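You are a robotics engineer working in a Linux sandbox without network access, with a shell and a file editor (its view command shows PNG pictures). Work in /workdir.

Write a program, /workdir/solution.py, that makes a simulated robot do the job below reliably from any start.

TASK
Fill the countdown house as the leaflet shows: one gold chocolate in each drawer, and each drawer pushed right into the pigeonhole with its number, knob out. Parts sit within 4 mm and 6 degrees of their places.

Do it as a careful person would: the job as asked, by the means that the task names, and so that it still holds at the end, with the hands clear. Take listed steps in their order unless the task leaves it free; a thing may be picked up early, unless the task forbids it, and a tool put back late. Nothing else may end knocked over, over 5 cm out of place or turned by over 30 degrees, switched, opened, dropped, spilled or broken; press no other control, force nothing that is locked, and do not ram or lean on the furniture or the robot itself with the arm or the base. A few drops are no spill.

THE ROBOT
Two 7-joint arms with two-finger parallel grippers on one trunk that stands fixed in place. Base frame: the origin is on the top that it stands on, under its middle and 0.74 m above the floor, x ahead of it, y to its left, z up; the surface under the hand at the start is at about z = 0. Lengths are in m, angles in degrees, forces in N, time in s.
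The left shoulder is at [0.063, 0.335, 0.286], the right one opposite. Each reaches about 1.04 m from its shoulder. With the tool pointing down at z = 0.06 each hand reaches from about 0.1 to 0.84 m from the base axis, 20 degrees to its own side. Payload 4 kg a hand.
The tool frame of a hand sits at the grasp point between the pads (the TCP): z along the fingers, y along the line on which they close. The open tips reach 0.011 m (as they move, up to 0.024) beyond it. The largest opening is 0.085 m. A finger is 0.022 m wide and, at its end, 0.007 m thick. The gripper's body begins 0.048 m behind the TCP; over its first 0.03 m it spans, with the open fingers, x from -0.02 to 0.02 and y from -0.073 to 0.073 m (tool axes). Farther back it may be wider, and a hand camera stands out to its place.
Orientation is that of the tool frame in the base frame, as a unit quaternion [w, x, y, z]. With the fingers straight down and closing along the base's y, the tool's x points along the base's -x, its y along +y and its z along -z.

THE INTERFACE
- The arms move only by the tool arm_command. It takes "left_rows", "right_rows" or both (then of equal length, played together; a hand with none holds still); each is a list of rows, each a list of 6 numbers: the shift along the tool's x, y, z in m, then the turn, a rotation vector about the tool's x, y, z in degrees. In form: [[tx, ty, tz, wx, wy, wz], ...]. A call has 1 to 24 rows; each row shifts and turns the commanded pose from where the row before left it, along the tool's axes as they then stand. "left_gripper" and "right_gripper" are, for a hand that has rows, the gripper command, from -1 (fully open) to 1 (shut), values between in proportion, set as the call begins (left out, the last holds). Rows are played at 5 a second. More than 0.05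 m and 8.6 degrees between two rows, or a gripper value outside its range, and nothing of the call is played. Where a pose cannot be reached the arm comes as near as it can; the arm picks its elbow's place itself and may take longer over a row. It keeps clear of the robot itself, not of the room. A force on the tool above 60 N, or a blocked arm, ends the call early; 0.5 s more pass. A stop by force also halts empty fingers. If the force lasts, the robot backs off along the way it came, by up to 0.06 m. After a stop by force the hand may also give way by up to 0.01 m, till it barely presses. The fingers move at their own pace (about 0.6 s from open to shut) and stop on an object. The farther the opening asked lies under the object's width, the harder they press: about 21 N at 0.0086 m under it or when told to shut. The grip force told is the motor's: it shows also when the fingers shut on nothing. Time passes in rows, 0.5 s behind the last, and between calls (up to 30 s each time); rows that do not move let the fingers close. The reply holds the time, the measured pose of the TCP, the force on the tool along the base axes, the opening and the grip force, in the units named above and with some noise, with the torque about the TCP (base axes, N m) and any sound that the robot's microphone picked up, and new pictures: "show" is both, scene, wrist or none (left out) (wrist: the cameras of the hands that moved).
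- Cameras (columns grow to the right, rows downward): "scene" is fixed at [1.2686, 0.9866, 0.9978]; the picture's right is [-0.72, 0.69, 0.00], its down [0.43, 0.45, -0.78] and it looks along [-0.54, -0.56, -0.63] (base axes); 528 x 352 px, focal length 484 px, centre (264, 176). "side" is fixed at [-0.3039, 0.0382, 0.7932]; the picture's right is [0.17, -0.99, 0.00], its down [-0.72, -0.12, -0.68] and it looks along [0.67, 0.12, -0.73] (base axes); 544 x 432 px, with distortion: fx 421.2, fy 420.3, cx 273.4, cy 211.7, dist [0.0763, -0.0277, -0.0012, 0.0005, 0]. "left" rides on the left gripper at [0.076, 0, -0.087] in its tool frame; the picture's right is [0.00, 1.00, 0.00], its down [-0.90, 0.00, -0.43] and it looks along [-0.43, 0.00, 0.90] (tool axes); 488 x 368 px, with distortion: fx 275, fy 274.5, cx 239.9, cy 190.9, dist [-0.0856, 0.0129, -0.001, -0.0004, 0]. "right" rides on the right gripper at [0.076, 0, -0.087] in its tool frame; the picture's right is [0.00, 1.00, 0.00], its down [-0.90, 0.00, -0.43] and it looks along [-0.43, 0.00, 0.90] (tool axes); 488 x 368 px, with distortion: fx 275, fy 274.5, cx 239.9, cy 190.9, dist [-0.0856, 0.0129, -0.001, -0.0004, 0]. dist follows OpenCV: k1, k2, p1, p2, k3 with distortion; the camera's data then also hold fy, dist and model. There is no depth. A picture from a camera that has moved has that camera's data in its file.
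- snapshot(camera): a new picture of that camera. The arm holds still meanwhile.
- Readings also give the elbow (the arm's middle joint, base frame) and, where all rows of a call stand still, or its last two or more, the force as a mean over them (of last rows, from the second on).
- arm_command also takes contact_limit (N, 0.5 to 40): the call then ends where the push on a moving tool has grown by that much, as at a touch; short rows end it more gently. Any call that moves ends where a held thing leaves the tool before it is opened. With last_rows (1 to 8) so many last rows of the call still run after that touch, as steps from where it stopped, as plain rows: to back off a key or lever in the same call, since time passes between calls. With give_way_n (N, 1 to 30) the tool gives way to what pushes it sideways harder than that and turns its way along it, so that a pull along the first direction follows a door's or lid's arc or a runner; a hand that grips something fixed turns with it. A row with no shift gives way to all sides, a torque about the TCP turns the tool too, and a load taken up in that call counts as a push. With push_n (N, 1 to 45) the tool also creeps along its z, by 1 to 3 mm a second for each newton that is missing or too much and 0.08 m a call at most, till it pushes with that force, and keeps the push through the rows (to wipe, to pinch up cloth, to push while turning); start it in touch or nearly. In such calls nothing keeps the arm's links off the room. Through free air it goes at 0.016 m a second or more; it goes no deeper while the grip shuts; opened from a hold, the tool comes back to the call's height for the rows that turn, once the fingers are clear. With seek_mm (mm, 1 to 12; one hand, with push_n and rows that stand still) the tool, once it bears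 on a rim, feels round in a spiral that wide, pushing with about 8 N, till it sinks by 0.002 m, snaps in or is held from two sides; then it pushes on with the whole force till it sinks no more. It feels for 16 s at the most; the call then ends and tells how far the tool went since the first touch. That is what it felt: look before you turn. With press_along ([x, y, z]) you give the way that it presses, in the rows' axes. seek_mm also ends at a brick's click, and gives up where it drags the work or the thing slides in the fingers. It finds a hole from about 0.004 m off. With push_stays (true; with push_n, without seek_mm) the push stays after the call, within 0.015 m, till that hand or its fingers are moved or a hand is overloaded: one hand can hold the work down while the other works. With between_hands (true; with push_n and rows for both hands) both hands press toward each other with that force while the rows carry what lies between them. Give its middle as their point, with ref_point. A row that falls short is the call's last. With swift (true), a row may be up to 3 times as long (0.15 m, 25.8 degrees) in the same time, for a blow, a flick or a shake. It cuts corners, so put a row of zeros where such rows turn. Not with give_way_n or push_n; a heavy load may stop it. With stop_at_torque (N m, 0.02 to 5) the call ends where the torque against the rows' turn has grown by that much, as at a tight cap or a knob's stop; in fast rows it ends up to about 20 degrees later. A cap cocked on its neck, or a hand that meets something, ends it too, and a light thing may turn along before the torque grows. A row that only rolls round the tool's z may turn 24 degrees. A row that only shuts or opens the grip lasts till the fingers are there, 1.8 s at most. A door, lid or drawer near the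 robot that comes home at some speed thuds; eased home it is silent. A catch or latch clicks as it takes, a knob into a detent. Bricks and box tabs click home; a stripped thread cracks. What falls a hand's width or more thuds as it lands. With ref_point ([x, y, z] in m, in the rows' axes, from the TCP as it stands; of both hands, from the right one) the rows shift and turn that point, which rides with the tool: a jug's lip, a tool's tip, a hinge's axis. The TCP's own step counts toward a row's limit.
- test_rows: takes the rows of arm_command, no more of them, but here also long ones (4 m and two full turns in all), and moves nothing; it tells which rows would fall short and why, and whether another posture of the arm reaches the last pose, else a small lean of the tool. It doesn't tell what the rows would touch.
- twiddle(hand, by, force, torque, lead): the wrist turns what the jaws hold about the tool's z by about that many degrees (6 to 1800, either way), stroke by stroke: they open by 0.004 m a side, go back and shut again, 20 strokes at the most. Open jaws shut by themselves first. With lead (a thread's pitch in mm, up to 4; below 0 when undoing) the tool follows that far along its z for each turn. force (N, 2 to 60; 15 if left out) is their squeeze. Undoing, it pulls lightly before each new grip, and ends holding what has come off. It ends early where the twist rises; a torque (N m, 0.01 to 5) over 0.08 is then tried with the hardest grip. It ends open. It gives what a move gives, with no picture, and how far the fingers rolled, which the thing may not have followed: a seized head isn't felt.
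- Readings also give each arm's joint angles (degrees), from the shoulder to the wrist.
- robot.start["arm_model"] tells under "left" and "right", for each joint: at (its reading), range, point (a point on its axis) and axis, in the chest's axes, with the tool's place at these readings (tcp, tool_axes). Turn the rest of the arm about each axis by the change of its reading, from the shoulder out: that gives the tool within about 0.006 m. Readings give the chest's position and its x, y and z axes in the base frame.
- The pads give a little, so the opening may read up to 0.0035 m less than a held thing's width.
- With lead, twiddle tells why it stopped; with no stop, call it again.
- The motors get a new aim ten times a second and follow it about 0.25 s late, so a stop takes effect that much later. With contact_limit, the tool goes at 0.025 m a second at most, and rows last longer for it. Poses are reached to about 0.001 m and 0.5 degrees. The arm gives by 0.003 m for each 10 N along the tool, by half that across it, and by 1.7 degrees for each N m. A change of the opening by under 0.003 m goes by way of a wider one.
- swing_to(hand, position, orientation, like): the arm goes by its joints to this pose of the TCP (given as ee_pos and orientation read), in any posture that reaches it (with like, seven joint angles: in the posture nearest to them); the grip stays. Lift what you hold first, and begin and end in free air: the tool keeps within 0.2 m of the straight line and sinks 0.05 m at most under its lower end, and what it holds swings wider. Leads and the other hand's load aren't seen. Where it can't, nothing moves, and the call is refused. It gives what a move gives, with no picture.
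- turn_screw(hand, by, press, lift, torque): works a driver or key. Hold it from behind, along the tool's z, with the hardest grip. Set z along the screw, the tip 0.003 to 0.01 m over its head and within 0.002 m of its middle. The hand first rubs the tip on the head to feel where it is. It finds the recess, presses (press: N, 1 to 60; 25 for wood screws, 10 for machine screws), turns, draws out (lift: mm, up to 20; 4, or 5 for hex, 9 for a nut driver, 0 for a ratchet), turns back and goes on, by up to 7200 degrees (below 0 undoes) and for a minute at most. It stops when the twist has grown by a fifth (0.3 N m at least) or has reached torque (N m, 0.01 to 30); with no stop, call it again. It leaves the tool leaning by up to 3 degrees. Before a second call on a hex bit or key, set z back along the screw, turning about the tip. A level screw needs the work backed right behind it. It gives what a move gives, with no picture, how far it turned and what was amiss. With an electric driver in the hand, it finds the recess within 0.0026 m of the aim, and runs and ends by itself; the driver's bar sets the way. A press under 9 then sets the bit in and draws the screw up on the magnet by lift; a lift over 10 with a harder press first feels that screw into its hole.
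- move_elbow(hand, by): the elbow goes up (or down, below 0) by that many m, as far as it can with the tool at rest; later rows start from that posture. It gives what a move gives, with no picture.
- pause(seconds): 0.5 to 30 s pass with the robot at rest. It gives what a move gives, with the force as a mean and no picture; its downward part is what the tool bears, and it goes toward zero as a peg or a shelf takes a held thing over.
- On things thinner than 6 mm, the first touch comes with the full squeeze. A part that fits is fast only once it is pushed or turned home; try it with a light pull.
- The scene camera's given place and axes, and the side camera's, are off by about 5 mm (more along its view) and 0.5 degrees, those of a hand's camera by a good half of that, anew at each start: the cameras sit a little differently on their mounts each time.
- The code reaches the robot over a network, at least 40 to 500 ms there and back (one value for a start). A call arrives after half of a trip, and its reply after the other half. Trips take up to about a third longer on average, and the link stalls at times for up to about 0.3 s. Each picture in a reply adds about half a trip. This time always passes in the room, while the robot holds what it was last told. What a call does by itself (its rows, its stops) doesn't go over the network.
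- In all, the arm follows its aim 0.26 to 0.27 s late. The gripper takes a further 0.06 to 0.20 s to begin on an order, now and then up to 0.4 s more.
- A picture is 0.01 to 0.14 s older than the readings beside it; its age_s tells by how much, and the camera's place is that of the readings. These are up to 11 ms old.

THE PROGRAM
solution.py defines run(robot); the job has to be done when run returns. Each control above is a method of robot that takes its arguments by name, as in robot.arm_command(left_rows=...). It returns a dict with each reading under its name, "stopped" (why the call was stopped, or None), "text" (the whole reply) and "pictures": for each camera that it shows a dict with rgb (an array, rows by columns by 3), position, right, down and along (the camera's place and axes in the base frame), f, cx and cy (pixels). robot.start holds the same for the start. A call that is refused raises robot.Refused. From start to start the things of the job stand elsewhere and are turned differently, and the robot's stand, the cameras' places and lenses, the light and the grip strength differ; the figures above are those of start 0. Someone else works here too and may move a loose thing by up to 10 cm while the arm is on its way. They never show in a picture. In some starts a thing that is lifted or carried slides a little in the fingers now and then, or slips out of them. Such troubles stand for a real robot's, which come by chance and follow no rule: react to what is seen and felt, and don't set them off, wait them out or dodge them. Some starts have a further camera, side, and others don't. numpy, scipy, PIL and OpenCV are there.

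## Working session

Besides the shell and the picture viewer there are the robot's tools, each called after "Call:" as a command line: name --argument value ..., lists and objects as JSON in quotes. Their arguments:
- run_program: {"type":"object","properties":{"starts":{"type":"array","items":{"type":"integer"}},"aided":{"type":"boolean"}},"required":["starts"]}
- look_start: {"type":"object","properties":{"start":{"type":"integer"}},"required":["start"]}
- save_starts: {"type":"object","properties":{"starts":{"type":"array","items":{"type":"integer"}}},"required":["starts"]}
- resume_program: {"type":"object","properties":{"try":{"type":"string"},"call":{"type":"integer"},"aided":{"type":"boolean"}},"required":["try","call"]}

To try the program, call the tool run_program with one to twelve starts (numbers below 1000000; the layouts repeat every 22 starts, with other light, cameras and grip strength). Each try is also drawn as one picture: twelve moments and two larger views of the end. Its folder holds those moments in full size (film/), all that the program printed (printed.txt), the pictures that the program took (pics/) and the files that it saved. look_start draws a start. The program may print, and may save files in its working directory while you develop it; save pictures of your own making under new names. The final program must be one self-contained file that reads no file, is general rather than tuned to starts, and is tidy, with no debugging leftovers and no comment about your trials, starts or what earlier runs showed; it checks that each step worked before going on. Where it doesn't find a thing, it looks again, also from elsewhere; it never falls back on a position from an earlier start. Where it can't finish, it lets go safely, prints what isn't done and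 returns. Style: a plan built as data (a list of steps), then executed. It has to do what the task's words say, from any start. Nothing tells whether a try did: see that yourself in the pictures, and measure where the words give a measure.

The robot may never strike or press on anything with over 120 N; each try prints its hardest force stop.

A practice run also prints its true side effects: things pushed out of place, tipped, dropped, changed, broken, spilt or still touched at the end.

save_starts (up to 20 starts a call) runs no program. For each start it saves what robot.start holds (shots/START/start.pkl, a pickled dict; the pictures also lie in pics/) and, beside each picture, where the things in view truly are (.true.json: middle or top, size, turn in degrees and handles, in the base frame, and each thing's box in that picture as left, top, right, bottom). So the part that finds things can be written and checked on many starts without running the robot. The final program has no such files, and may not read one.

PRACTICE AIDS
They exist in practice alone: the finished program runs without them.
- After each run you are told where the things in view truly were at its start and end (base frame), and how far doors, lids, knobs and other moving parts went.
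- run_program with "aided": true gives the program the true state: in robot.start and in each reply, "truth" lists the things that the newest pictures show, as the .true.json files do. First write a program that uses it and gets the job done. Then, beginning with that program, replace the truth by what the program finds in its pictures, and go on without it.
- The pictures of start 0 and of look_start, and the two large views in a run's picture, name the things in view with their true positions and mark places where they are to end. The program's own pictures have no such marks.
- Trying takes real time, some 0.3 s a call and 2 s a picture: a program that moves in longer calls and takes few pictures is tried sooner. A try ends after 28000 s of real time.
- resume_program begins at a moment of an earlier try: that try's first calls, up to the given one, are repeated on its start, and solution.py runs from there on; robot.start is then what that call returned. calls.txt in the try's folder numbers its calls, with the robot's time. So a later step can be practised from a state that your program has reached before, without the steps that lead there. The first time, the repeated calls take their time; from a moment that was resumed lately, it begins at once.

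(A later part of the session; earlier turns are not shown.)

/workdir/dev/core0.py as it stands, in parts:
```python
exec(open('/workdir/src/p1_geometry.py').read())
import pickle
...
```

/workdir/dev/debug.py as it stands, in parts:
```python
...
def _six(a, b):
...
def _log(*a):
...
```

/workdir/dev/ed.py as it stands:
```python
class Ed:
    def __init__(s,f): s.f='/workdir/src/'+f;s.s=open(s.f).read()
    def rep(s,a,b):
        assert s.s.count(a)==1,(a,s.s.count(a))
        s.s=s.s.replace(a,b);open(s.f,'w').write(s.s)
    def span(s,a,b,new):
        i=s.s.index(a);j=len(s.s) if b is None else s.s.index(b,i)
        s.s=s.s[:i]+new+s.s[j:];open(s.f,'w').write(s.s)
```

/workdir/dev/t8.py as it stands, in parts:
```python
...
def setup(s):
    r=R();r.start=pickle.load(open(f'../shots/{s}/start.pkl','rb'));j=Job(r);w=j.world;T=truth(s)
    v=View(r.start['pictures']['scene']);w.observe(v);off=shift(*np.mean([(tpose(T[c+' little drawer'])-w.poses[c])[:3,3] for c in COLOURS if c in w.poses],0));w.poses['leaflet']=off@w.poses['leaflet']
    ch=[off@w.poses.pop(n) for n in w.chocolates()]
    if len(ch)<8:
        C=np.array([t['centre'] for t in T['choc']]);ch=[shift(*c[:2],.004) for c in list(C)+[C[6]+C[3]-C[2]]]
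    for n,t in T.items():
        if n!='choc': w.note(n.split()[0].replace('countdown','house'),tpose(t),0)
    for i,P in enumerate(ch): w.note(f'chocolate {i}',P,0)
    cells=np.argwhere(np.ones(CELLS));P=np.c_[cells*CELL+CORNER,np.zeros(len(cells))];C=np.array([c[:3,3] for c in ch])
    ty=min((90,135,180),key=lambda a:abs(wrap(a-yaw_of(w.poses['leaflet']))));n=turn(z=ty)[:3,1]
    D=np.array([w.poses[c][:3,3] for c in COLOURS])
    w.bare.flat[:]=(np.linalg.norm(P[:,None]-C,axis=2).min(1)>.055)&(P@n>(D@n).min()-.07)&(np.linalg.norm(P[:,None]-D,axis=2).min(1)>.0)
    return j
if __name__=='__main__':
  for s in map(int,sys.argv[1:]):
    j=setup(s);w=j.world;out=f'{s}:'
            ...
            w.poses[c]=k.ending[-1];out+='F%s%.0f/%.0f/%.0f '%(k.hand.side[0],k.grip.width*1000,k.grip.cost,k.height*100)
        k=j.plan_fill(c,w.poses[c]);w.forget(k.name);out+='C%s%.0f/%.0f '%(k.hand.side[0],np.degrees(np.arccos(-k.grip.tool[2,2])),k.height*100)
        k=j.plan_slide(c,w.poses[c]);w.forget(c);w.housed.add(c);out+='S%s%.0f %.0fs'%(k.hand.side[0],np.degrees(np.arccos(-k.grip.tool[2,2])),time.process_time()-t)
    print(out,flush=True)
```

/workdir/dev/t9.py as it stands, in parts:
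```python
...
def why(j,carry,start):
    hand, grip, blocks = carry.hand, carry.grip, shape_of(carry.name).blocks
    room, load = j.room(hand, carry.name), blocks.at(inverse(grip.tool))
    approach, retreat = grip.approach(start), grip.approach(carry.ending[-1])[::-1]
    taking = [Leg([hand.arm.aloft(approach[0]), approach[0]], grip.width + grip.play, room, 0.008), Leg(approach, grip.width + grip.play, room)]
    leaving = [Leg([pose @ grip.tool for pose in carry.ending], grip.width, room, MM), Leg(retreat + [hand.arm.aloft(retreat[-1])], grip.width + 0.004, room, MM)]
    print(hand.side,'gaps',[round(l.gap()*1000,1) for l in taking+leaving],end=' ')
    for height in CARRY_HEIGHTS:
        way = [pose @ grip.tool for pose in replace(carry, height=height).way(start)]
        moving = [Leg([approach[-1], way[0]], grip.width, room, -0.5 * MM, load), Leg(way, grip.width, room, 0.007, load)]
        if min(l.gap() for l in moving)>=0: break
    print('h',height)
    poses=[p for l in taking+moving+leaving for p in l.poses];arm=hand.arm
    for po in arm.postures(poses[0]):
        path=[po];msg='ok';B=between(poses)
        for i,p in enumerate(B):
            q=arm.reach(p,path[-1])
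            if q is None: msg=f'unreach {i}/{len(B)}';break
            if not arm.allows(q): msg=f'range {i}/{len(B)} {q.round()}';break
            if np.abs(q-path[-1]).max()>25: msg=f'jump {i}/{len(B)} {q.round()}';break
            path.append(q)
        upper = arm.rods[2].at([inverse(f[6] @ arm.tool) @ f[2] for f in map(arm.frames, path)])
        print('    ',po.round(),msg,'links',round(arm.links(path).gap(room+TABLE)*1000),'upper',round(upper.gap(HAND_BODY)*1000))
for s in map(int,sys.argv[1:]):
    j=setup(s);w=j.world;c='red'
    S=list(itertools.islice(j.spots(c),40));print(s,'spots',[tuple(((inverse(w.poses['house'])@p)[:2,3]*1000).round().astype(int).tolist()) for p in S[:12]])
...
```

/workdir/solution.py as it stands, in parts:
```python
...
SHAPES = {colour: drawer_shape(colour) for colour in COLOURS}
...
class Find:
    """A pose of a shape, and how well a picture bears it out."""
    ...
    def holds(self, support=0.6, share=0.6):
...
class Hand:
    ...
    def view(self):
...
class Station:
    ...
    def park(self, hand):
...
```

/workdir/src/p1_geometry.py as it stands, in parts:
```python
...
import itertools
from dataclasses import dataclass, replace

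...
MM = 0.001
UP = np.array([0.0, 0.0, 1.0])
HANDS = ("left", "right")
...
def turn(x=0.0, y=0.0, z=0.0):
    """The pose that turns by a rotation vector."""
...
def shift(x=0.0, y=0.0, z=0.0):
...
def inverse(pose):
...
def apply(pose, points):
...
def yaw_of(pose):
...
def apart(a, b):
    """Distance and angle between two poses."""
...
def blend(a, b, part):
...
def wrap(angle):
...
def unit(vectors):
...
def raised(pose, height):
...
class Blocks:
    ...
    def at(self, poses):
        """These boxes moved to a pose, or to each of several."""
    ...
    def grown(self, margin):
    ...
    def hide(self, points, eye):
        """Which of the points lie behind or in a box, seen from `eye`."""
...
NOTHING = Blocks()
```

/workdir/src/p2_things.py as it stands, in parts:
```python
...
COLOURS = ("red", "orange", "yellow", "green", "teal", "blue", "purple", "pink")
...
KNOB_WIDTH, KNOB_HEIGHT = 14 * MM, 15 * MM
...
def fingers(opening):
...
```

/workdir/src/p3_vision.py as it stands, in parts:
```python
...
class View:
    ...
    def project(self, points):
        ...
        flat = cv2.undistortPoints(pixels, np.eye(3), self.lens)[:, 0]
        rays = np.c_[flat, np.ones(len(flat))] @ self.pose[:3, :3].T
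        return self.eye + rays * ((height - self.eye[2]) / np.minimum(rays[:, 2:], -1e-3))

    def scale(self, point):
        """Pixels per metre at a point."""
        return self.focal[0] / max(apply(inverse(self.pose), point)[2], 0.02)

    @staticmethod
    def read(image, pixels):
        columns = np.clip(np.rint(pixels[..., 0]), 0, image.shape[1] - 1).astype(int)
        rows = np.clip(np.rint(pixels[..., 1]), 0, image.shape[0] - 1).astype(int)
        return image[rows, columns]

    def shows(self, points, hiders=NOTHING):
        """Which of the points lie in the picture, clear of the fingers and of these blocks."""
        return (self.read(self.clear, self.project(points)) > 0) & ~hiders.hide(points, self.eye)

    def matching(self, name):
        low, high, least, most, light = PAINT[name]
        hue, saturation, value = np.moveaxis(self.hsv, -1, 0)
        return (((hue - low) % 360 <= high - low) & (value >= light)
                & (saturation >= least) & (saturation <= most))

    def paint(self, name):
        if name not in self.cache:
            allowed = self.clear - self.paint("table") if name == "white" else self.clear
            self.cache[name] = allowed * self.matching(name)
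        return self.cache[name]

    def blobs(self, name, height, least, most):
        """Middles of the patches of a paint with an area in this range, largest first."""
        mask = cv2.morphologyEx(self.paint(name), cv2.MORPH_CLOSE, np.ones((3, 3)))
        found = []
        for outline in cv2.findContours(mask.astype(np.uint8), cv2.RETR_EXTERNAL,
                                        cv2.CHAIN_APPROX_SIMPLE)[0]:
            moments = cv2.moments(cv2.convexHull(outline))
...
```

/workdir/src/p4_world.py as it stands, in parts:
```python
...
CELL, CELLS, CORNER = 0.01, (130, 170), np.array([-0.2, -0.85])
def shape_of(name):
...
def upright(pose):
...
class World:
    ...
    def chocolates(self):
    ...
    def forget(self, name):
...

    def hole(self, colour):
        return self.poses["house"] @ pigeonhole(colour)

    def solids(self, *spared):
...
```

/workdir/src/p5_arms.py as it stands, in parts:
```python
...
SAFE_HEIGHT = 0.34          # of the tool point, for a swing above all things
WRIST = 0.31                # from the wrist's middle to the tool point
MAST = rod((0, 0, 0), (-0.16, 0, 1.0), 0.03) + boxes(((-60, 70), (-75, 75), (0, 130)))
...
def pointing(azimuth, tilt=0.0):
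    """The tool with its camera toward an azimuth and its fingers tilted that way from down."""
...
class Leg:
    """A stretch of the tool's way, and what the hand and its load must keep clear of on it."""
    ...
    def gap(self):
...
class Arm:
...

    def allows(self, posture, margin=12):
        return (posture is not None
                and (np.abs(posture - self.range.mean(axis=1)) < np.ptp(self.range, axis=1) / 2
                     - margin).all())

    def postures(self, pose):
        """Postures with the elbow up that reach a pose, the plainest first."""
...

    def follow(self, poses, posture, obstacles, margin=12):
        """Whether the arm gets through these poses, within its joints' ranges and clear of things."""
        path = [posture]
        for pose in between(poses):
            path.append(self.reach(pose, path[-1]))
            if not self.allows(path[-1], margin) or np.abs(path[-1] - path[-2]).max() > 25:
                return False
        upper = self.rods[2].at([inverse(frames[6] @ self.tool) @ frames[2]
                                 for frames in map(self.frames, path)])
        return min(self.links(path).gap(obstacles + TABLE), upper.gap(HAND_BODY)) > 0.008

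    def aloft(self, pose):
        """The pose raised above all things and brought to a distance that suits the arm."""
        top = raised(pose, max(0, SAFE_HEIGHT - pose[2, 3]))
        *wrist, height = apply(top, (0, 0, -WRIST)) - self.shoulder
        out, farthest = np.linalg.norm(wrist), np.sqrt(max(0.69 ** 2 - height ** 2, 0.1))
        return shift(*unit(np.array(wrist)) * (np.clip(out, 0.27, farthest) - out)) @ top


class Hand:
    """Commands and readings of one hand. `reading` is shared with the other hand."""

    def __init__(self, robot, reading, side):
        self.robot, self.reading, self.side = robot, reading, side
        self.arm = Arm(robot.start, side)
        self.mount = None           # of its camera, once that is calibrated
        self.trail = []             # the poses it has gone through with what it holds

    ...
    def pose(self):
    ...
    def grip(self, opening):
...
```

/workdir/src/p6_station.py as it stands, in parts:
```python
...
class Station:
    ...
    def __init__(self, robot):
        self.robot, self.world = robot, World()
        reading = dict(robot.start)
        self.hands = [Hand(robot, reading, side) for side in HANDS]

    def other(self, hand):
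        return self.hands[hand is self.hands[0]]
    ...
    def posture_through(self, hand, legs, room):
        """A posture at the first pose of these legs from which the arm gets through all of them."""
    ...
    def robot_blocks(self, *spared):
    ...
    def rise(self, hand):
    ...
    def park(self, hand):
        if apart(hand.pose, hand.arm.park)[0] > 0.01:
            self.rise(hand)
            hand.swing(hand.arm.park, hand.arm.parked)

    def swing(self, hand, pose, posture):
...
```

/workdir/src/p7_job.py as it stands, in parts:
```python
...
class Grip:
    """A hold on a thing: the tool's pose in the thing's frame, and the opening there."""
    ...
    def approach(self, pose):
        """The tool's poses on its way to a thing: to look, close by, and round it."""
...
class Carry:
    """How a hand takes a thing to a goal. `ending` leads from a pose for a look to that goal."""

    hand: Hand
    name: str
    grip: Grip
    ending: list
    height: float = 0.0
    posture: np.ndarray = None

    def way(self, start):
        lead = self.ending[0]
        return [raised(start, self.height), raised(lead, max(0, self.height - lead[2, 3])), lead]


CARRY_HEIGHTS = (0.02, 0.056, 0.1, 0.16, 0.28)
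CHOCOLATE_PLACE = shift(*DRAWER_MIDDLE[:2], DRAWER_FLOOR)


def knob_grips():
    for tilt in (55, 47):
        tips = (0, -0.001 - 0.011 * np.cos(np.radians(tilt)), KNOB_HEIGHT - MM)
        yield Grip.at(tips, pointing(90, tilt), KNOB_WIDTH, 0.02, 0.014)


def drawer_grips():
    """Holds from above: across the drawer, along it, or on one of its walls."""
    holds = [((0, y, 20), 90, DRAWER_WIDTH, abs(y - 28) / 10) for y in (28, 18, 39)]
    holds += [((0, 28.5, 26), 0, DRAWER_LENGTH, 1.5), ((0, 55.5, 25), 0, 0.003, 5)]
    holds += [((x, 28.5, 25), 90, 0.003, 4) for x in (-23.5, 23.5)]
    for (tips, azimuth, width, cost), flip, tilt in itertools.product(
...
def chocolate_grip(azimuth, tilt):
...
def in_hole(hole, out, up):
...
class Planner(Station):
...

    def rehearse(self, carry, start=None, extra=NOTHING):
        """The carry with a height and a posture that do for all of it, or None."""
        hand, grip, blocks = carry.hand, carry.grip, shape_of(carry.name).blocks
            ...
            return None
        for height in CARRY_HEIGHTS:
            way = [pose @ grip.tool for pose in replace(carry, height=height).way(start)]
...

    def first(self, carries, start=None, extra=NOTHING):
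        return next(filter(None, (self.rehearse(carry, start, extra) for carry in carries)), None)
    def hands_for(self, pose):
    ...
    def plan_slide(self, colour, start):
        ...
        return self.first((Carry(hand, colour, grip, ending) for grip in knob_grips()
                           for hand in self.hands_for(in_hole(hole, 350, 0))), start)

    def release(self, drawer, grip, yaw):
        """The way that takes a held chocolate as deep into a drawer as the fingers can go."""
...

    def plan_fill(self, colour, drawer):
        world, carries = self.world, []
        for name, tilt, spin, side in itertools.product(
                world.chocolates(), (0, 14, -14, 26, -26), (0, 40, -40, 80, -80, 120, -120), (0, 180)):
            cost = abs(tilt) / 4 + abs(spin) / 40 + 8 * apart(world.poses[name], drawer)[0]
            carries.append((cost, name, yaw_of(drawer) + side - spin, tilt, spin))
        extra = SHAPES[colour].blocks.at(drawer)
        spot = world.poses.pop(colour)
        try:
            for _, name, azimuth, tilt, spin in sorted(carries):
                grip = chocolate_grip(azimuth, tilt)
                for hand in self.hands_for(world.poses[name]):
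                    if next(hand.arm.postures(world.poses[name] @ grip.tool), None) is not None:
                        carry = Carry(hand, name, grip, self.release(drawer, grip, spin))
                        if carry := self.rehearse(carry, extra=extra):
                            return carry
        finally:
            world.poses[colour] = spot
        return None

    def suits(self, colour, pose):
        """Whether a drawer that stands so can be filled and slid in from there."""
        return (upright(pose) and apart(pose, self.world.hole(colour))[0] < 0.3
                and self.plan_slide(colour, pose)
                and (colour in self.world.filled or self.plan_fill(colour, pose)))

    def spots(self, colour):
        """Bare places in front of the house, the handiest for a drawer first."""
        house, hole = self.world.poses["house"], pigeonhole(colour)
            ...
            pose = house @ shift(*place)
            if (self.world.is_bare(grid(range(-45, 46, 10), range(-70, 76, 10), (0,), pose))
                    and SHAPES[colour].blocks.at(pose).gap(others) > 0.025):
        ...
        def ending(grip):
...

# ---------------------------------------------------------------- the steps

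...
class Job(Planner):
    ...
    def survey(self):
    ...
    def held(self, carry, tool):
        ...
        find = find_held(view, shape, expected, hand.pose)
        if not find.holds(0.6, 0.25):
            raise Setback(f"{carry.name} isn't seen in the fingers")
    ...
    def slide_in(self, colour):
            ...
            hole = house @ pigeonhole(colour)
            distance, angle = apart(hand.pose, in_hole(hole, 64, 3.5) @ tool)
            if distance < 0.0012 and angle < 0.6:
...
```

```bash
cd /workdir/dev; export OMP_NUM_THREADS=1; python - <<'E'
from ed import Ed
s=open('/workdir/src/p7_job.py').read()
i=s.index('# ---------------------------------------------------------------- the steps')
open('/workdir/src/p7_plans.py','w').write(s[:i]);open('/workdir/src/p8_job.py','w').write(s[i:])
import os;os.remove('/workdir/src/p7_job.py')
e=Ed('p5_arms.py')
e.span('    def aloft(self, pose):','class Hand:','''    def aloft(self, pose):
        """The pose raised above all things, nearly upright and at a distance that suits the arm."""
        tilt = np.degrees(np.arccos(np.clip(-pose[2, 2], -1, 1)))
        top = turn(*unit(np.cross(UP, pose[:3, 2])) * max(tilt - 15, 0)) @ pose
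        height = max(pose[2, 3], SAFE_HEIGHT) - WRIST * top[2, 2] - self.shoulder[2]
        outward = (apply(pose, (0, 0, -WRIST)) - self.shoulder) * (1, 1, 0)
        out = np.clip(np.linalg.norm(outward), 0.27, np.sqrt(max(0.69 ** 2 - height ** 2, 0.1)))
        top[:3, 3] = self.shoulder + unit(outward) * out + UP * height + WRIST * top[:3, 2]
        return top


''')
e=Ed('p7_plans.py')
e.span('    height: float = 0.0\n','CHOCOLATE_PLACE =','''    height: float = 0.0
    detour: tuple = (0, 0, 0)
    posture: np.ndarray = None

    def way(self, start):
        lifted, lead = raised(start, self.height), self.ending[0]
        over = raised(lead, max(0, self.height - lead[2, 3]))
        return [lifted, shift(*self.detour) @ blend(lifted, over, 0.5), over, lead]


CARRY_WAYS = [(0.02, 0), (0.02, 0.08), (0.056, 0), (0.056, 0.08), (0.056, 0.16), (0.1, 0), (0.1, 0.16),
              (0.28, 0)]            # heights, and detours away from the house's front
''')
e.span('        for height in CARRY_HEIGHTS:','    def first(','''        for height, detour in CARRY_WAYS:
            carry = replace(carry, height=height, detour=-detour * self.world.poses["house"][:3, 1])
            way = [pose @ grip.tool for pose in carry.way(start)]
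            moving = [Leg([approach[-1], way[0]], grip.width, room, -0.5 * MM, load),
                      Leg(way, grip.width, room, 0.007, load)]
            if min(leg.gap() for leg in moving) >= 0:
                carry.posture = self.posture_through(hand, taking + moving + leaving, room)
                return None if carry.posture is None else carry
        return None

''')
e.rep('range(-45, 46, 10), range(-70, 76, 10)','range(-35, 36, 10), range(-35, 76, 10)')
E
python - <<'E'
s=open('t8.py').read()
a=s.index("    cells=np.argwhere");b=s.index("    return j")
s=s[:a]+'''    cells=np.argwhere(np.ones(CELLS));P=np.c_[cells*CELL+CORNER,np.zeros(len(cells))];C=np.array([c[:3,3] for c in ch])
    v.pose=off@v.pose
    hid=(w.solids()+j.robot_blocks()).grown(.008).hide(P,v.eye);tab=v.read(cv2.morphologyEx(v.paint('table'),cv2.MORPH_CLOSE,np.ones((5,5))),v.project(P))>0
    ty=min((90,135,180),key=lambda a:abs(wrap(a-yaw_of(w.poses['leaflet']))));n=turn(z=ty)[:3,1]
    D=np.array([w.poses[c][:3,3] for c in COLOURS])
    w.bare.flat[:]=(np.linalg.norm(P[:,None]-C,axis=2).min(1)>.045)&np.where(hid,P@n>(D@n).min()-.04,tab)
'''+s[b:]
open('t8.py','w').write(s)
E
(python t8.py 11 13 3 5 4 10 20 15 > o1.txt 2>&1 & python t8.py 16 12 14 17 18 19 21 > o2.txt 2>&1; wait); cat o1.txt o2.txt
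```

```text
11: | NOFETCH | NOFETCH | NOFETCH | NOFETCH | NOFETCH | NOFETCH | NOFETCH | NOFETCH
13: | NOFETCH | NOFETCH | NOFETCH | NOFETCH | NOFETCH | NOFETCH | NOFETCH | NOFETCH
3: | NOFETCH | NOFETCH | Fl50/1/2 Cl0/2 Sl55 0s | Fr50/0/6 Cl0/2 Sl55 0s | Fl50/0/2 Cl0/2 Sl55 0s | Fr50/0/2 Cl0/2 Sl55 0s | Fr50/0/2 Cr0/2 Sl55 0s | Fr50/0/2 Cr0/2 Sl55 0s
5: | Fr50/0/6 Cl0/2 Sl55 0s | Fr50/0/2 Cl0/6 Sl55 0s | Cr0/10 Sl47 1s | NOFETCH | Cl0/2 Sl55 0s | Fr50/0/2 Cr0/2 Sl55 0s | Fr50/0/2 Cr0/2 Sl55 0s | NOFETCH
4: | NOFETCH | Fr50/0/2 Cr0/6 Sl55 1s | NOFETCH | NOFETCH | Cl0/2 Sl47 0s | Fr50/0/2 Cl0/2 Sl55 0s | Fr50/0/2 Cl0/2 Sl55 0s | Fr50/0/2 Cl0/2 Sl55 0s
10: | Fr50/0/6 Cl0/2 Sl55 0s | Fr57/2/6 Cl0/2 Sl55 0s | Fr50/0/6 Cl0/2 Sl47 2s | NOFETCH | Cl0/2 Sl55 0s | Fr50/0/2 Cl0/2 Sl55 0s | NOFETCH | NOFETCH
20: | Fr50/0/6 Cl0/2 Sl55 0s | Fr50/0/6 Cl0/2 Sl55 0s | Cr0/10 Sl55 1s | Fr50/0/6 Cl0/2 Sl55 0s | Cr0/2 Sl55 0s | Fr50/0/2 Cr0/2 Sl55 0s | Fr50/0/2 Cr0/2 Sl55 0s | Fr50/0/2 Cr0/2 Sl55 0s
15: | Fr50/0/6 Cl0/2 Sl55 0s | Fr50/0/6 Cl0/6 Sl55 0s | Fr50/0/6 Cl0/2 Sl55 0s | NOFETCH | Fr50/0/2 Cl0/2 Sl55 0s | Fr50/0/2 Cr0/2 Sl55 0s | Fr50/0/2 Cr0/2 Sl55 0s | NOFETCH
16: | Fl50/0/6 Cr14/2 Sl55 11s | Fl50/0/6 Cr14/6 Sl55 20s | NOFETCH | NOFETCH | Fl50/0/2 Cr14/2 Sl55 81s | Fl50/0/2 Cr14/2 Sl55 19s | NOFETCH | NOFETCH
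12: | Fr50/0/6 Cl0/2 Sl55 0s | Fr50/0/2 Cl0/2 Sl55 0s | Fr50/0/2 Cl0/2 Sl55 0s | NOFETCH | Fr50/0/2 Cl0/2 Sl55 0s | Fr50/0/2 Cr0/2 Sl55 0s | Fr50/0/2 Cr0/2 Sl55 0s | NOFETCH
14: | Fr50/0/6 Cr0/2 Sl47 2s | Fr50/0/6 Cl0/6 Sl47 1s | Cr0/2 Sl55 0s | Fr50/0/6 Cr0/6 Sl47 0s | Fl50/1/2 Cr0/2 Sl47 2s | Cr0/2 Sl55 0s | Fr50/0/2 Cr0/2 Sl47 2s | Fr50/0/2 Cr14/2 Sl47 1s
17: | Fr50/0/6 Cl0/2 Sl55 0s | Fr50/0/6 Cl0/2 Sl47 0s | Fr50/1/2 Cr0/2 Sl47 1s | Fr50/0/6 Cr0/2 Sl55 0s | Fr50/0/2 Cr0/2 Sl55 0s | Fr50/0/2 Cr0/2 Sl55 0s | Fr50/0/2 Cr0/2 Sl55 0s | Fr50/0/2 Cr0/2 Sl55 0s
18: | NOFETCH | NOFETCH | NOFETCH | NOFETCH | Fr50/0/2 Cl0/2 Sl55 0s | Fr50/0/2 Cl0/6 Sl47 1s | Fr50/0/2 Cl0/2 Sl47 1s | Fr50/0/2 Cl0/2 Sl47 1s
19: | Cr0/6 Sl55 0s | Fr50/0/2 Cl0/2 Sl47 1s | Fr50/1/2 Cr0/2 Sl47 2s | Fr50/0/6 Cr0/2 Sl47 1s | Cr0/2 Sl55 0s | Fr50/0/2 Cr0/2 Sl47 5s | Fr50/0/2 Cr0/2 Sl47 2s | Fr50/0/2 Cr0/2 Sl47 1s
21: | Fr50/0/6 Cl0/2 Sl55 0s | Fr50/0/6 Cl0/2 Sl55 0s | Fr50/0/6 Cr0/2 Sl55 0s | Fr50/0/6 Cr0/2 Sl55 0s | Cr0/2 Sl55 0s | Fr50/0/2 Cr0/2 Sl55 1s | Fr50/0/2 Cr0/2 Sl55 0s | Fr50/0/2 Cr0/2 Sl55 0s
```

```bash
cd /workdir/dev; export OMP_NUM_THREADS=1; python - <<'E'
s=open('t9.py').read()
s=s.replace("""    for height in CARRY_HEIGHTS:
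        way = [pose @ grip.tool for pose in replace(carry, height=height).way(start)]""","""    for height,de in CARRY_WAYS:
        way = [pose @ grip.tool for pose in replace(carry, height=height,detour=-de*j.world.poses['house'][:3,1]).way(start)]""").replace("print('h',height)","print('h',height,de)").replace("round(l.gap()*1000,1)","round(float(l.gap())*1000,1)")
s=s.replace("for s in map(int,sys.argv[1:]):\n    j=setup(s);w=j.world;c='red'","for a in sys.argv[1:]:\n    s,c=a.split(',');s=int(s);j=setup(s);w=j.world\n    for o in COLOURS[:COLOURS.index(c)]: w.forget(o);w.housed.add(o)")
open('t9.py','w').write(s)
E
python t9.py 11,red 13,teal 3,red 5,green 18,red 12,green
```

```text
11 spots [(-90, -210), (-90, -190), (-60, -210), (-60, -190), (-90, -170), (-90, -230), (-60, -170), (-60, -230), (-90, -250), (-60, -250), (-90, -270), (-60, -270)]
left gaps [22.0, 3.7, 6.9, 7.0] h 0.02 0
right gaps [22.0, 3.7, 6.9, 7.0] h 0.02 0
13 spots [(-90, -210), (-90, -190), (-60, -210), (-60, -190), (-90, -170), (-90, -230), (-120, -210), (-120, -190), (-60, -170), (-60, -230), (-120, -170), (-120, -230)]
left gaps [22.0, 3.7, 6.9, 7.0] h 0.02 0
right gaps [22.0, 3.7, 6.9, 7.0] h 0.02 0
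3 spots [(300, -190), (300, -210), (300, -170), (300, -230), (300, -250), (300, -270), (300, -290), (300, -310), (300, -330), (300, -350), (300, -370)]
left gaps [-30.0, -35.9, 6.9, 7.0] h 0.28 0
     [-39.  -4.  -5. 106.  -7.  91. 156.] range 4/51 [-39.  10.  -5. 133. -15.  72. 164.] links 30 upper 30
     [-132.   11. -108.  105.    2.   91.  143.] range 5/51 [-81.  32. -63. 136.  -0.  61. 135.] links 30 upper 30
     [-119.   20. -107.  105.    8.   91.  129.] range 5/51 [-85.  38. -72. 136.   5.  61. 126.] links 30 upper 30
right gaps [-30.0, -35.9, 6.9, 7.0] h 0.28 0
5 spots [(180, -170), (210, -190), (210, -170), (240, -190), (240, -210), (240, -170), (240, -230), (240, -250), (240, -270), (240, -290), (270, -190), (270, -210)]
left gaps [22.0, 3.7, 6.9, 7.0] h 0.02 0
     [-19.  -4.  -2. 107. -11.  88. 135.] range 4/33 [-20.  14.  -2. 136. -30.  64. 156.] links 30 upper 30
     [-115.   11. -109.  105.   -2.   87.  122.] range 4/33 [-68.  29. -66. 134. -10.  53. 124.] links 30 upper 30
     [109.   9. 137. 108. -14.  91. 148.] range 4/33 [118. -19. 131. 137. -19.  58. 143.] links 30 upper 30
     [-102.   21. -108.  105.    5.   86.  108.] range 4/33 [-72.  37. -77. 134.  -1.  52. 111.] links 30 upper 30
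     [ 82.  18. 122. 108. -20.  96. 160.] range 3/33 [ 45.  16.  77. 132. -31.  80. 168.] links 30 upper 30
     [ 82.  18. 122. 108. 160. -96. -20.] range 4/33 [ 35.  24.  69. 137. 143. -80.   0.] links 30 upper 30
right gaps [22.0, 3.7, 6.9, 7.0] h 0.02 0
18 spots [(30, -250), (30, -270), (30, -290), (30, -310), (-300, -190), (-300, -210), (-300, -170)]
left gaps [22.0, 3.7, 6.9, 7.0] h 0.02 0.08
right gaps [22.0, 3.7, 6.9, 7.0] h 0.02 0.08
12 spots [(240, -170), (270, -170), (300, -190), (300, -210), (300, -170), (300, -230), (300, -250), (300, -270), (300, -290), (300, -310), (300, -330), (300, -350)]
left gaps [-4.2, 0.2, 6.9, 7.0] h 0.28 0
     [-25.  -5.  -0. 107.  -9.  90. 146.] range 4/46 [-26.  14.  -0. 136. -23.  67. 162.] links 30 upper 30
     [-123.   11. -109.  105.   -0.   89.  133.] range 4/46 [-75.  29. -66. 134.  -5.  59. 131.] links 30 upper 30
     [103.   9. 138. 108. -11.  93. 159.] range 4/46 [112. -19. 132. 137. -12.  62. 148.] links 30 upper 30
     [-110.   21. -108.  105.    7.   89.  120.] range 4/46 [-79.  36. -75. 134.   2.  59. 119.] links 30 upper 30
     [ 75.  18. 123. 108. 163. -97.  -8.] range 4/46 [ 27.  25.  70. 137. 150. -80.   8.] links 30 upper 30
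right gaps [-4.2, 0.2, 6.9, 7.0] h 0.28 0
```

```bash
cd /workdir/dev; export OMP_NUM_THREADS=1; cat > t10.py <<'E'
__name__='x'
exec(open('/workdir/dev/t8.py').read())
for a in sys.argv[1:]:
    s,c=a.split(',');s=int(s);j=setup(s);w=j.world
    S=next(j.spots(c));g=next(knob_grips())
    for h in j.hands:
        arm=h.arm;al=arm.allows;arm.allows=lambda p,margin=0:p is not None
        for nm,p in (('aloft',arm.aloft(g.approach(S)[0])),('grasp',S@g.tool),('in',w.hole(c)@g.tool)):
            print(s,h.side,nm,p[:3,3],p[:3,2],*[q.round().astype(int).tolist() for q in arm.postures(p)][:5])
E
python t10.py 11,red 13,red 18,red
```

```text
11 left aloft [ 0.49 -0.01  0.34] [-0.24 -0.08 -0.97] [33, 42, 2, 41, -13, 107, 127] [20, 46, -41, 40, 15, 107, 113] [47, 45, 44, 42, -39, 113, 140] [33, 42, 2, 41, 167, -107, -53] [20, 46, -41, 40, -165, -107, -67]
11 left grasp [ 0.49 -0.22  0.03] [-0.77 -0.27 -0.57]
11 left in [ 0.34 -0.27  0.11] [-0.77 -0.27 -0.57] [45, 85, 5, 12, -56, 108, 111] [46, 85, 5, 11, 124, -108, -69]
11 right aloft [ 0.55 -0.19  0.34] [-0.24 -0.08 -0.97] [17, 41, 2, 42, 0, 112, -176] [30, 44, 43, 43, -24, 115, -162] [3, 46, -40, 40, 26, 115, 170] [17, 41, 2, 42, 180, -112, 4] [31, 44, 43, 43, 156, -115, 18]
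11 right grasp [ 0.49 -0.22  0.03] [-0.77 -0.27 -0.57] [16, 81, 2, 36, 1, 118, -176] [26, 84, 40, 37, -27, 120, -161] [7, 85, -38, 35, 32, 121, 169] [16, 81, 2, 36, -179, -118, 4] [26, 84, 40, 37, 153, -121, 19]
11 right in [ 0.34 -0.27  0.11] [-0.77 -0.27 -0.57] [16, 54, 1, 88, 3, 94, -177] [28, 55, 21, 88, -7, 94, -164] [4, 56, -19, 87, 12, 95, 170] [39, 60, 42, 89, -16, 97, -150] [-6, 61, -39, 87, 22, 99, 157]
13 left aloft [0.47 0.02 0.34] [-0.24  0.09 -0.97] [36, 41, 3, 43, -5, 111, 166] [22, 45, -39, 42, 19, 113, 152] [50, 44, 43, 44, -29, 115, 180] [36, 41, 2, 43, 175, -111, -14] [22, 45, -39, 42, -160, -113, -28]
13 left grasp [ 0.47 -0.04  0.03] [-0.76  0.29 -0.57]
13 left in [ 0.29 -0.07  0.11] [-0.76  0.29 -0.57] [47, 69, 2, 48, -24, 113, 157] [37, 72, -28, 48, -4, 110, 143] [57, 71, 32, 49, -43, 121, 169] [28, 84, -72, 47, 28, 114, 122] [67, 83, 74, 50, -72, 138, -178]
13 right aloft [ 0.56 -0.15  0.34] [-0.24  0.09 -0.97] [15, 41, 2, 42, -10, 109, 144] [29, 44, 43, 43, -35, 114, 157] [2, 45, -39, 41, 15, 109, 129] [15, 41, 2, 42, 170, -109, -37] [29, 44, 43, 43, 145, -114, -24]
13 right grasp [ 0.47 -0.04  0.03] [-0.76  0.29 -0.57] [17, 77, 2, 47, -32, 103, 149] [27, 79, 31, 48, -55, 112, 159] [8, 80, -28, 46, -8, 98, 137] [37, 90, 74, 49, -92, 132, 166] [-1, 94, -78, 45, 35, 103, 114]
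13 right in [ 0.29 -0.07  0.11] [-0.76  0.29 -0.57] [21, 50, 1, 97, -34, 82, 160] [33, 51, 21, 98, -43, 90, 170] [9, 52, -18, 97, -23, 76, 148] [45, 56, 40, 98, -50, 100, 179] [-2, 58, -37, 96, -10, 71, 134]
18 left aloft [0.59 0.2  0.34] [-0.19 -0.18 -0.97] [8, 42, 2, 40, -13, 107, 128] [-5, 47, -41, 39, 15, 107, 114] [22, 45, 44, 42, -40, 113, 141] [8, 42, 2, 40, 167, -107, -52] [-5, 47, -41, 39, -165, -107, -66]
18 left grasp [0.45 0.05 0.03] [-0.6  -0.56 -0.57] [12, 67, 1, 74, -43, 82, 150] [1, 69, -19, 73, -27, 75, 139] [22, 68, 21, 74, -57, 92, 158] [-8, 75, -41, 73, -6, 71, 124] [32, 74, 43, 75, -72, 106, 164]
18 left in [ 0.38 -0.18  0.11] [-0.6  -0.56 -0.57] [34, 61, 1, 69, -55, 78, 131] [23, 63, -22, 68, -37, 69, 121] [45, 62, 24, 70, -71, 90, 136] [13, 70, -47, 68, -12, 62, 106] [55, 68, 48, 70, -88, 104, 139]
18 right aloft [0.43 0.02 0.34] [-0.19 -0.18 -0.97] [45, 41, 3, 43, -2, 111, -179] [59, 44, 44, 44, -25, 115, -165] [31, 45, -37, 42, 22, 113, 167] [45, 41, 3, 43, 178, -111, 1] [59, 44, 44, 44, 155, -115, 15]
18 right grasp [0.45 0.05 0.03] [-0.6  -0.56 -0.57]
18 right in [ 0.38 -0.18  0.11] [-0.6  -0.56 -0.57] [33, 60, 2, 70, 8, 104, -171] [44, 62, 24, 71, -4, 103, -157] [23, 63, -21, 69, 20, 107, 176] [55, 68, 49, 71, -17, 106, -142] [13, 69, -45, 69, 32, 113, 162]
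```

```bash
cd /workdir/dev; export OMP_NUM_THREADS=1; python - <<'E'
from ed import Ed
e=Ed('p5_arms.py')
e.span('    def aloft(self, pose):','class Hand:','''    def aloft(self, pose):
        """The pose set upright, raised above all things and at a distance that suits the arm."""
        tilt = np.degrees(np.arccos(np.clip(-pose[2, 2], -1, 1)))
        top = turn(*unit(np.cross(UP, pose[:3, 2])) * tilt) @ pose
        outward = (apply(pose, (0, 0, -WRIST)) - self.shoulder) * (1, 1, 0)
        top[:3, 3] = self.shoulder + unit(outward) * np.clip(np.linalg.norm(outward), 0.27, 0.55)
        top[2, 3] = SAFE_HEIGHT
        return top


''')
e.rep('def allows(self, posture, margin=12):','def allows(self, posture):')
e.rep('- margin).all())','- JOINT_MARGIN).all())')
e.rep('obstacles, margin=12):','obstacles):')
e.rep('self.allows(path[-1], margin)','self.allows(path[-1])')
e.rep('WRIST = 0.31 ','JOINT_MARGIN = 9\nWRIST = 0.31 ')
e=Ed('p7_plans.py')
e.span('def knob_grips():','def drawer_grips','''def knob_grips():
    """Slanted holds on the knob, with the camera above or below the fingers."""
    for azimuth, tilt in ((90, 55), (270, -30), (90, 47), (270, -40)):
        slant = np.radians(abs(tilt))
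        tips = np.array([0, -1 - 11 * np.cos(slant), 5 + 11 * np.sin(slant)]) * MM
        yield Grip.at(tips, pointing(azimuth, tilt), KNOB_WIDTH, 0.02, 0.014)


''')
e.span('    def plan_fill(','    def spots(','''    def plan_fill(self, colour, drawer):
        world, ways = self.world, []
        with world.supposing(colour, drawer):
            for hand, tilt, side in itertools.product(self.hands, (0, 14, -14, 26, -26), (0, 180)):
                grip = chocolate_grip(yaw_of(drawer) + side, tilt)
                ending = self.release(drawer, grip)
                if self.serves(hand, ending[-1], grip, self.room(hand)):
                    ways.append((hand, tilt, yaw_of(drawer) + side, ending))

            def cost(choice):
                name, spin, (hand, tilt, _, _) = choice
                return (abs(tilt) / 4 + abs(spin) / 40 + 8 * apart(world.poses[name], drawer)[0]
                        + 2 * (hand is not self.busy))

            for name, spin, (hand, tilt, azimuth, ending) in sorted(itertools.product(
                    world.chocolates(), (0, 40, -40, 80, -80, 120, -120), ways), key=cost):
                carry = self.rehearse(Carry(hand, name, chocolate_grip(azimuth - spin, tilt),
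                                            [pose @ turn(z=spin) for pose in ending]))
                if carry:
                    return carry
        return None

    def suits(self, colour, pose):
        """Whether a drawer that stands so can be filled and slid in from there."""
        return (upright(pose) and self.plan_slide(colour, pose)
                and (colour in self.world.filled or self.plan_fill(colour, pose)))

''')
e.span('    def release(','        walls =','''    def release(self, drawer, grip):
        """The way that takes a held chocolate as deep into a drawer as the fingers can go."""
        place = shift(*(drawer @ CHOCOLATE_PLACE)[:3, 3])
''')
e.span('    def rehearse(','        for height, detour in','''    @staticmethod
    def serves(hand, pose, grip, room):
        """Whether a hand can hold a thing at this pose at all."""
        return (Leg([pose @ grip.tool], grip.width, room, MM).gap() >= 0
                and next(hand.arm.postures(pose @ grip.tool), None) is not None)

    def rehearse(self, carry, start=None):
        """The carry with a way and a posture that do for all of it, or None."""
        hand, grip, blocks = carry.hand, carry.grip, shape_of(carry.name).blocks
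        start = self.world.poses[carry.name] if start is None else start
        room, load = self.room(hand, carry.name), blocks.at(inverse(grip.tool))
        if not all(self.serves(hand, pose, grip, room) for pose in (start, carry.ending[-1])):
            return None
        approach, retreat = grip.approach(start), grip.approach(carry.ending[-1])[::-1]
        taking = [Leg([hand.arm.aloft(approach[0]), approach[0]], grip.width + grip.play, room, 0.008),
                  Leg(approach, grip.width + grip.play, room)]
        leaving = [Leg([pose @ grip.tool for pose in carry.ending], grip.width, room, MM),
                   Leg(retreat + [hand.arm.aloft(retreat[-1])], grip.width + 0.004, room, MM)]
        if any(leg.gap() < 0 for leg in taking[::-1] + leaving):
            return None
''')
e.rep('if min(leg.gap() for leg in moving) >= 0:','if all(leg.gap() >= 0 for leg in moving):')
e.rep('''start=None, extra=NOTHING):
        return next(filter(None, (self.rehearse(carry, start, extra) for''','''start=None):
        return next(filter(None, (self.rehearse(carry, start) for''')
e.rep('''for hand in self.hands_for(in_hole(hole, 350, 0))), start)''','''for hand in self.hands_for(start)), start)''')
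e=Ed('p6_station.py')
e.rep('''for side in HANDS]
''','''for side in HANDS]
        self.busy = None            # the hand that moved last
''')
e.rep('''        self.rise(hand)
        hand.swing(pose, posture)''','''        self.rise(hand)
        self.busy = hand
        hand.swing(pose, posture)''')
e=Ed('p4_world.py')
e.rep('''    def hole(self''','''    @contextmanager
    def supposing(self, name, pose):
        poses = self.poses
        self.poses = {**poses, name: pose}
        yield
        self.poses = poses

    def hole(self''')
e=Ed('p1_geometry.py')
e.rep('from dataclasses','from contextlib import contextmanager\nfrom dataclasses')
E
sed -i "s/k=j.plan_fill(c,w.poses\[c\]);/k=j.plan_fill(c,w.poses[c]);j.busy=k.hand;/; s/k=j.plan_slide(c,w.poses\[c\]);/k=j.plan_slide(c,w.poses[c]);j.busy=k.hand;/; s/out+='S%s%.0f %.0fs'%(k.hand.side\[0\],np.degrees(np.arccos(-k.grip.tool\[2,2\])),/out+='S%s%.0f\/%.0f %.0fs'%(k.hand.side[0],np.degrees(np.arccos(-k.grip.tool[2,2])),k.height*100,/" t8.py
(python t8.py 11 13 3 5 4 10 20 15 1 2 6 7 0 > o1.txt 2>&1 & python t8.py 12 14 17 18 19 21 8 9 16 > o2.txt 2>&1; wait); cat o1.txt o2.txt
```

```text
11: | Cr0/6 Sr30/6 2s | Fr50/0/6 Cr0/2 Sr30/2 2s | Fr50/0/6 Cr0/2 Sr30/2 1s | Fr50/0/6 Cr0/2 Sr30/2 2s | Cr0/2 Sr30/2 1s | Cr0/10 Sr30/2 1s | Fr50/0/2 Cr0/2 Sr30/2 1s | Fr50/0/2 Cr0/2 Sr30/2 2s
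13: | Cr14/6 Sr30/6 26s | Fr50/0/2 Cl0/6 Sr30/2 7s | Cl0/2 Sr30/2 6s | Fr50/0/6 Cl0/2 Sl30/2 6s | Cl0/2 Sr30/2 1s | Cr14/10 Sr30/2 10s | Cr14/2 Sr30/2 5s | Cr26/6 Sr30/2 5s
3: | Cr0/6 Sr30/2 1s | Fr50/0/2 Cr0/6 Sl30/6 2s | Cl0/2 Sr30/2 1s | Fr50/0/6 Cr0/2 Sl55/2 1s | Cl0/2 Sl55/2 1s | Cr0/2 Sl30/2 2s | Fr50/0/2 Cr0/2 Sl55/2 1s | Fr50/0/2 Cr0/2 Sl55/2 1s
5: | Cr0/2 Sr30/6 2s | Fr50/1/6 Cr0/2 Sr30/2 2s | Cr0/10 Sr30/6 1s | Fr57/2/6 Cr0/2 Sr30/2 2s | Cr0/2 Sl55/2 1s | Fr50/0/2 Cl0/2 Sl55/2 1s | Fr50/0/2 Cr0/2 Sl55/2 2s | Fr50/1/2 Cr0/2 Sr30/2 1s
4: | Cr0/10 Sr30/2 1s | Fr50/0/2 Cr0/6 Sl30/6 2s | Fr50/0/2 Cl0/6 Sl30/6 1s | Fr50/0/6 Cr14/2 Sl55/2 3s | Cl0/2 Sl55/2 1s | Fr50/0/2 Cl0/2 Sl55/2 1s | Fr50/0/2 Cl0/2 Sl55/2 1s | Fr50/0/2 Cr0/2 Sl55/2 1s
10: | Fr50/0/6 Cl0/2 Sl55/2 1s | Fr57/2/6 Cl0/2 Sl55/2 1s | Fr50/1/28 Cl0/2 Sr30/2 1s | Fr50/1/10 Cr0/2 Sr30/2 1s | Cr0/2 Sl55/2 1s | Fr50/0/2 Cl0/2 Sl55/2 1s | Fr50/1/2 Cr0/2 Sr30/2 2s | Fr50/1/2 Cr0/2 Sr30/2 2s
20: | Cr0/6 Sr30/6 1s | Fr50/0/6 Cr0/2 Sl55/2 1s | Cr0/10 Sl55/6 5s | Fr50/0/6 Cl0/2 Sl55/2 1s | Cr0/2 Sl55/2 1s | Cr0/2 Sr30/2 1s | Fr50/0/2 Cr0/2 Sl55/2 1s | Fr50/0/2 Cr0/2 Sl55/2 1s
15: | Fr50/0/6 Cl0/2 Sl55/2 1s | Fr50/0/6 Cl0/6 Sl55/2 1s | Fr50/0/6 Cl0/2 Sl55/2 1s | Fr50/0/6 Cl0/2 Sr30/2 1s | Cr0/2 Sl30/2 1s | Fr50/0/2 Cr0/2 Sl55/2 1s | Fr50/0/2 Cr0/2 Sl55/2 1s | Fr50/0/2 Cr0/2 Sr30/2 1s
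1: | Cr0/6 Sr30/6 1s | Fr50/1/6 Cr0/2 Sr30/2 1s | Cr0/2 Sl55/2 1s | Fr50/0/6 Cr0/6 Sl55/2 2s | Cr0/2 Sl55/2 2s | Cr0/2 Sr30/2 1s | Fr50/0/2 Cr0/2 Sl55/2 1s | Fr50/0/2 Cr0/2 Sl55/2 1s
2: | Cr0/6 Sr30/6 1s | Fr50/0/2 Cr0/2 Sr30/2 1s | Cr0/2 Sr30/2 0s | Fr50/0/6 Cr0/6 Sl55/2 1s | Cr0/2 Sl55/2 1s | Cr0/2 Sl55/2 1s | Fr50/0/2 Cr0/2 Sl55/2 1s | Fr50/0/2 Cr0/2 Sl55/2 1s
6: | Cr0/6 Sr30/6 1s | Fr50/0/6 Cr0/2 Sl55/2 1s | Cr0/2 Sr30/2 2s | Fr50/0/6 Cr0/2 Sl55/2 1s | Fr50/0/2 Cr0/2 Sl55/2 2s | Cr0/2 Sr30/2 1s | Fr50/0/2 Cr0/2 Sl55/2 1s | Fr50/0/2 Cr14/2 Sl55/2 1s
7: | Cr0/10 Sr30/2 1s | Fr50/0/6 Cr0/2 Sr30/2 1s | Cr0/2 Sr30/2 1s | Fr50/0/6 Cr0/2 Sl55/2 1s | Cr0/2 Sl55/2 1s | Cr0/2 Sr30/2 1s | Fr50/0/2 Cr0/2 Sl55/2 1s | Fr50/0/2 Cr0/2 Sl55/2 1s
0: | Cl14/10 Sl30/6 6s | Fl50/0/6 Cr14/2 Sl55/2 20s | Cr26/2 Sl30/2 22s | NOFETCH | Cl26/6 Sl55/2 4s | Fl50/0/2 Cr14/2 Sl55/2 11s | Fl50/0/2 Cr14/2 Sl55/2 9s | NOFETCH
12: | Cr0/6 Sr30/6 1s | Fr50/0/2 Cr0/2 Sl55/6 1s | Cl0/6 Sl55/6 1s | Fr50/0/6 Cl0/2 Sl55/6 2s | Cr0/2 Sl55/2 1s | Fr50/0/2 Cr0/2 Sl55/2 2s | Fr50/0/2 Cr0/2 Sl55/2 2s | Fr50/0/2 Cr0/2 Sl55/2 1s
14: | Fr50/0/2 Cl0/6 Sr30/2 1s | Fr50/0/6 Cr0/2 Sl55/2 1s | Cr0/2 Sl55/2 2s | Fr50/0/6 Cr0/6 Sl55/2 2s | Fr50/0/2 Cr0/2 Sr30/2 2s | Cr0/2 Sl55/2 1s | Fr50/0/2 Cr0/2 Sl55/2 1s | Cr14/28 Sr30/2 4s
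17: | Cr0/6 Sr30/6 1s | Fr50/0/6 Cr0/2 Sr30/2 1s | Fr50/1/2 Cr0/2 Sr30/2 1s | Fr50/0/6 Cr0/2 Sl55/2 1s | Cr0/2 Sl30/2 1s | Fr50/0/2 Cr0/2 Sl55/2 1s | Fr50/0/2 Cr0/2 Sl55/2 1s | Fr50/0/2 Cr0/2 Sl55/2 1s
18: | Fr50/0/6 Cl0/6 Sl55/2 1s | Fr50/0/6 Cl0/6 Sl55/2 1s | Cl0/2 Sr30/2 1s | Fr50/0/6 Cr0/6 Sl55/2 1s | Cl0/2 Sl30/2 1s | Cr0/2 Sr30/2 2s | Fr50/0/2 Cr0/2 Sl55/2 1s | Fr50/0/2 Cr0/2 Sl55/2 1s
19: | Cr0/6 Sl55/2 1s | Fr50/0/2 Cl0/2 Sl55/2 1s | Cr0/2 Sl55/2 2s | Fr50/0/6 Cr0/2 Sl55/2 2s | Cr0/2 Sl55/2 2s | Cr0/2 Sr30/2 1s | Fr50/0/2 Cr0/2 Sl55/2 1s | Fr50/0/2 Cr0/2 Sl55/2 1s
21: | Cr0/6 Sr30/6 1s | Fr50/0/6 Cr0/2 Sl55/2 1s | Cl0/2 Sr30/2 1s | Fr50/0/6 Cr0/2 Sl55/2 1s | Cr0/2 Sl55/2 2s | Cr0/2 Sr30/2 2s | Fr50/0/2 Cr0/2 Sl55/2 1s | Fr50/0/2 Cr0/2 Sl55/2 1s
8: | Cr0/6 Sr30/2 1s | Fr57/2/6 Cr0/6 Sl55/2 1s | Cl0/2 Sl30/2 1s | Fr57/2/6 Cl0/2 Sl55/2 2s | Fr50/1/2 Cr0/2 Sl55/2 3s | Cr0/2 Sr30/2 2s | Fr50/1/2 Cr0/2 Sl55/2 1s | Fr57/2/2 Cr0/2 Sl55/2 2s
9: | Cr0/6 Sr30/6 1s | Cr0/2 Sl30/2 1s | Cl0/6 Sl55/6 1s | Fr50/0/2 Cl0/6 Sl55/2 1s | Cl0/2 Sl55/2 1s | Cr0/2 Sr30/2 2s | Fr50/0/2 Cr0/2 Sl55/2 1s | Fr50/0/2 Cr0/2 Sl55/2 1s
16: | Fl50/0/6 Cr14/2 Sl55/2 16s | Fl50/0/6 Cr14/2 Sl55/2 18s | NOFETCH | NOFETCH | Fl50/0/2 Cr26/6 Sl55/2 32s | Fl50/0/2 Cr14/2 Sl55/2 18s | NOFETCH | NOFETCH
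```

```bash
cd /workdir/dev; export OMP_NUM_THREADS=1; cat > e5.py <<'E'

def run(robot):
    job = Job(robot); w = job.world
    job.survey()
    for c in COLOURS[:3]:
        for step in (job.bring, job.fill, job.slide_in):
            _log('STEP', step.__name__, c)
            try: step(c)
            except Setback as e:
                print(c, step.__name__, e); return
    for h in job.hands: job.park(h)
E
python - <<'E'
from ed import Ed
e=Ed('p8_job.py')
e.rep('''        if not find.holds(0.6, 0.25):''','''        _log('held', _six(expected, find.pose), find.support, find.share, find.paint)
        if not find.holds(0.6, 0.25):''')
e.rep('''            distance, angle = apart(hand.pose, in_hole''','''            _log('house', _six(world.poses['house'], house), Find(view, SHAPES['house'], house, view.hiders).__dict__.values().__repr__()[-100:], _six(hole, hand.pose @ inverse(tool)))
            distance, angle = apart(hand.pose, in_hole''')
E
cat > mk.sh <<'E'
#!/bin/bash
cd /workdir; cat src/p*.py "$@" > solution.py; python -m pyflakes solution.py 2>/dev/null; python -c "import ast;ast.parse(open('solution.py').read())"
E
chmod +x mk.sh; ./mk.sh dev/debug.py dev/e5.py
```

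```text
(no output)
```

Call:
run_program --starts '[1]' --aided true

```text
start 1: the program ran to its end; ended at 135 s after 47 calls; force stops 0; side effects: none; picture: runs/007_start1/film.png
truly, at the start (base frame, m): countdown house middle [0.224, -0.126, 0.109], turned 128.0 degrees; red little drawer middle [0.569, -0.312, 0.021], turned 138.0 degrees; gold chocolate middle [0.316, 0.136, 0.015], turned 125.0 degrees; orange little drawer middle [0.616, -0.12, 0.021], turned 132.0 degrees; gold chocolate middle [0.285, 0.18, 0.015], turned 165.0 degrees; yellow little drawer middle [0.454, -0.072, 0.021], turned 137.0 degrees; gold chocolate middle [0.253, 0.224, 0.015], turned -155.0 degrees; green little drawer middle [0.778, -0.282, 0.021], turned 131.0 degrees; gold chocolate middle [0.222, 0.268, 0.015], turned -115.0 degrees; teal little drawer middle [0.483, -0.17, 0.021], turned 134.0 degrees; gold chocolate middle [0.27, 0.103, 0.015], turned -75.0 degrees; blue little drawer middle [0.534, -0.241, 0.021], turned 127.0 degrees; gold chocolate middle [0.239, 0.147, 0.015], turned -35.0 degrees; purple little drawer middle [0.684, -0.18, 0.021], turned 127.0 degrees; gold chocolate middle [0.208, 0.191, 0.015], turned 5.0 degrees; pink little drawer middle [0.697, -0.393, 0.021], turned 114.0 degrees
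truly, at the end (base frame, m): countdown house middle [0.224, -0.126, 0.109], turned 128.0 degrees; red little drawer middle [0.569, -0.312, 0.021], turned 138.0 degrees; gold chocolate middle [0.316, 0.136, 0.015], turned 125.0 degrees; orange little drawer middle [0.616, -0.12, 0.021], turned 132.0 degrees; gold chocolate middle [0.285, 0.18, 0.015], turned 165.0 degrees; yellow little drawer middle [0.454, -0.072, 0.021], turned 137.0 degrees; gold chocolate middle [0.253, 0.224, 0.015], turned -155.0 degrees; green little drawer middle [0.778, -0.282, 0.021], turned 131.0 degrees; gold chocolate middle [0.222, 0.268, 0.015], turned -115.0 degrees; teal little drawer middle [0.483, -0.17, 0.021], turned 134.0 degrees; gold chocolate middle [0.485, -0.181, 0.015], turned 169.0 degrees; blue little drawer middle [0.534, -0.241, 0.021], turned 127.0 degrees; gold chocolate middle [0.239, 0.147, 0.015], turned -35.0 degrees; purple little drawer middle [0.684, -0.18, 0.021], turned 127.0 degrees; gold chocolate middle [0.208, 0.191, 0.015], turned 5.0 degrees; pink little drawer middle [0.697, -0.393, 0.021], turned 114.0 degrees
red fill stopped in row 21 (right hand): the held thing left the tool; the commanded pose is now the measured one
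```

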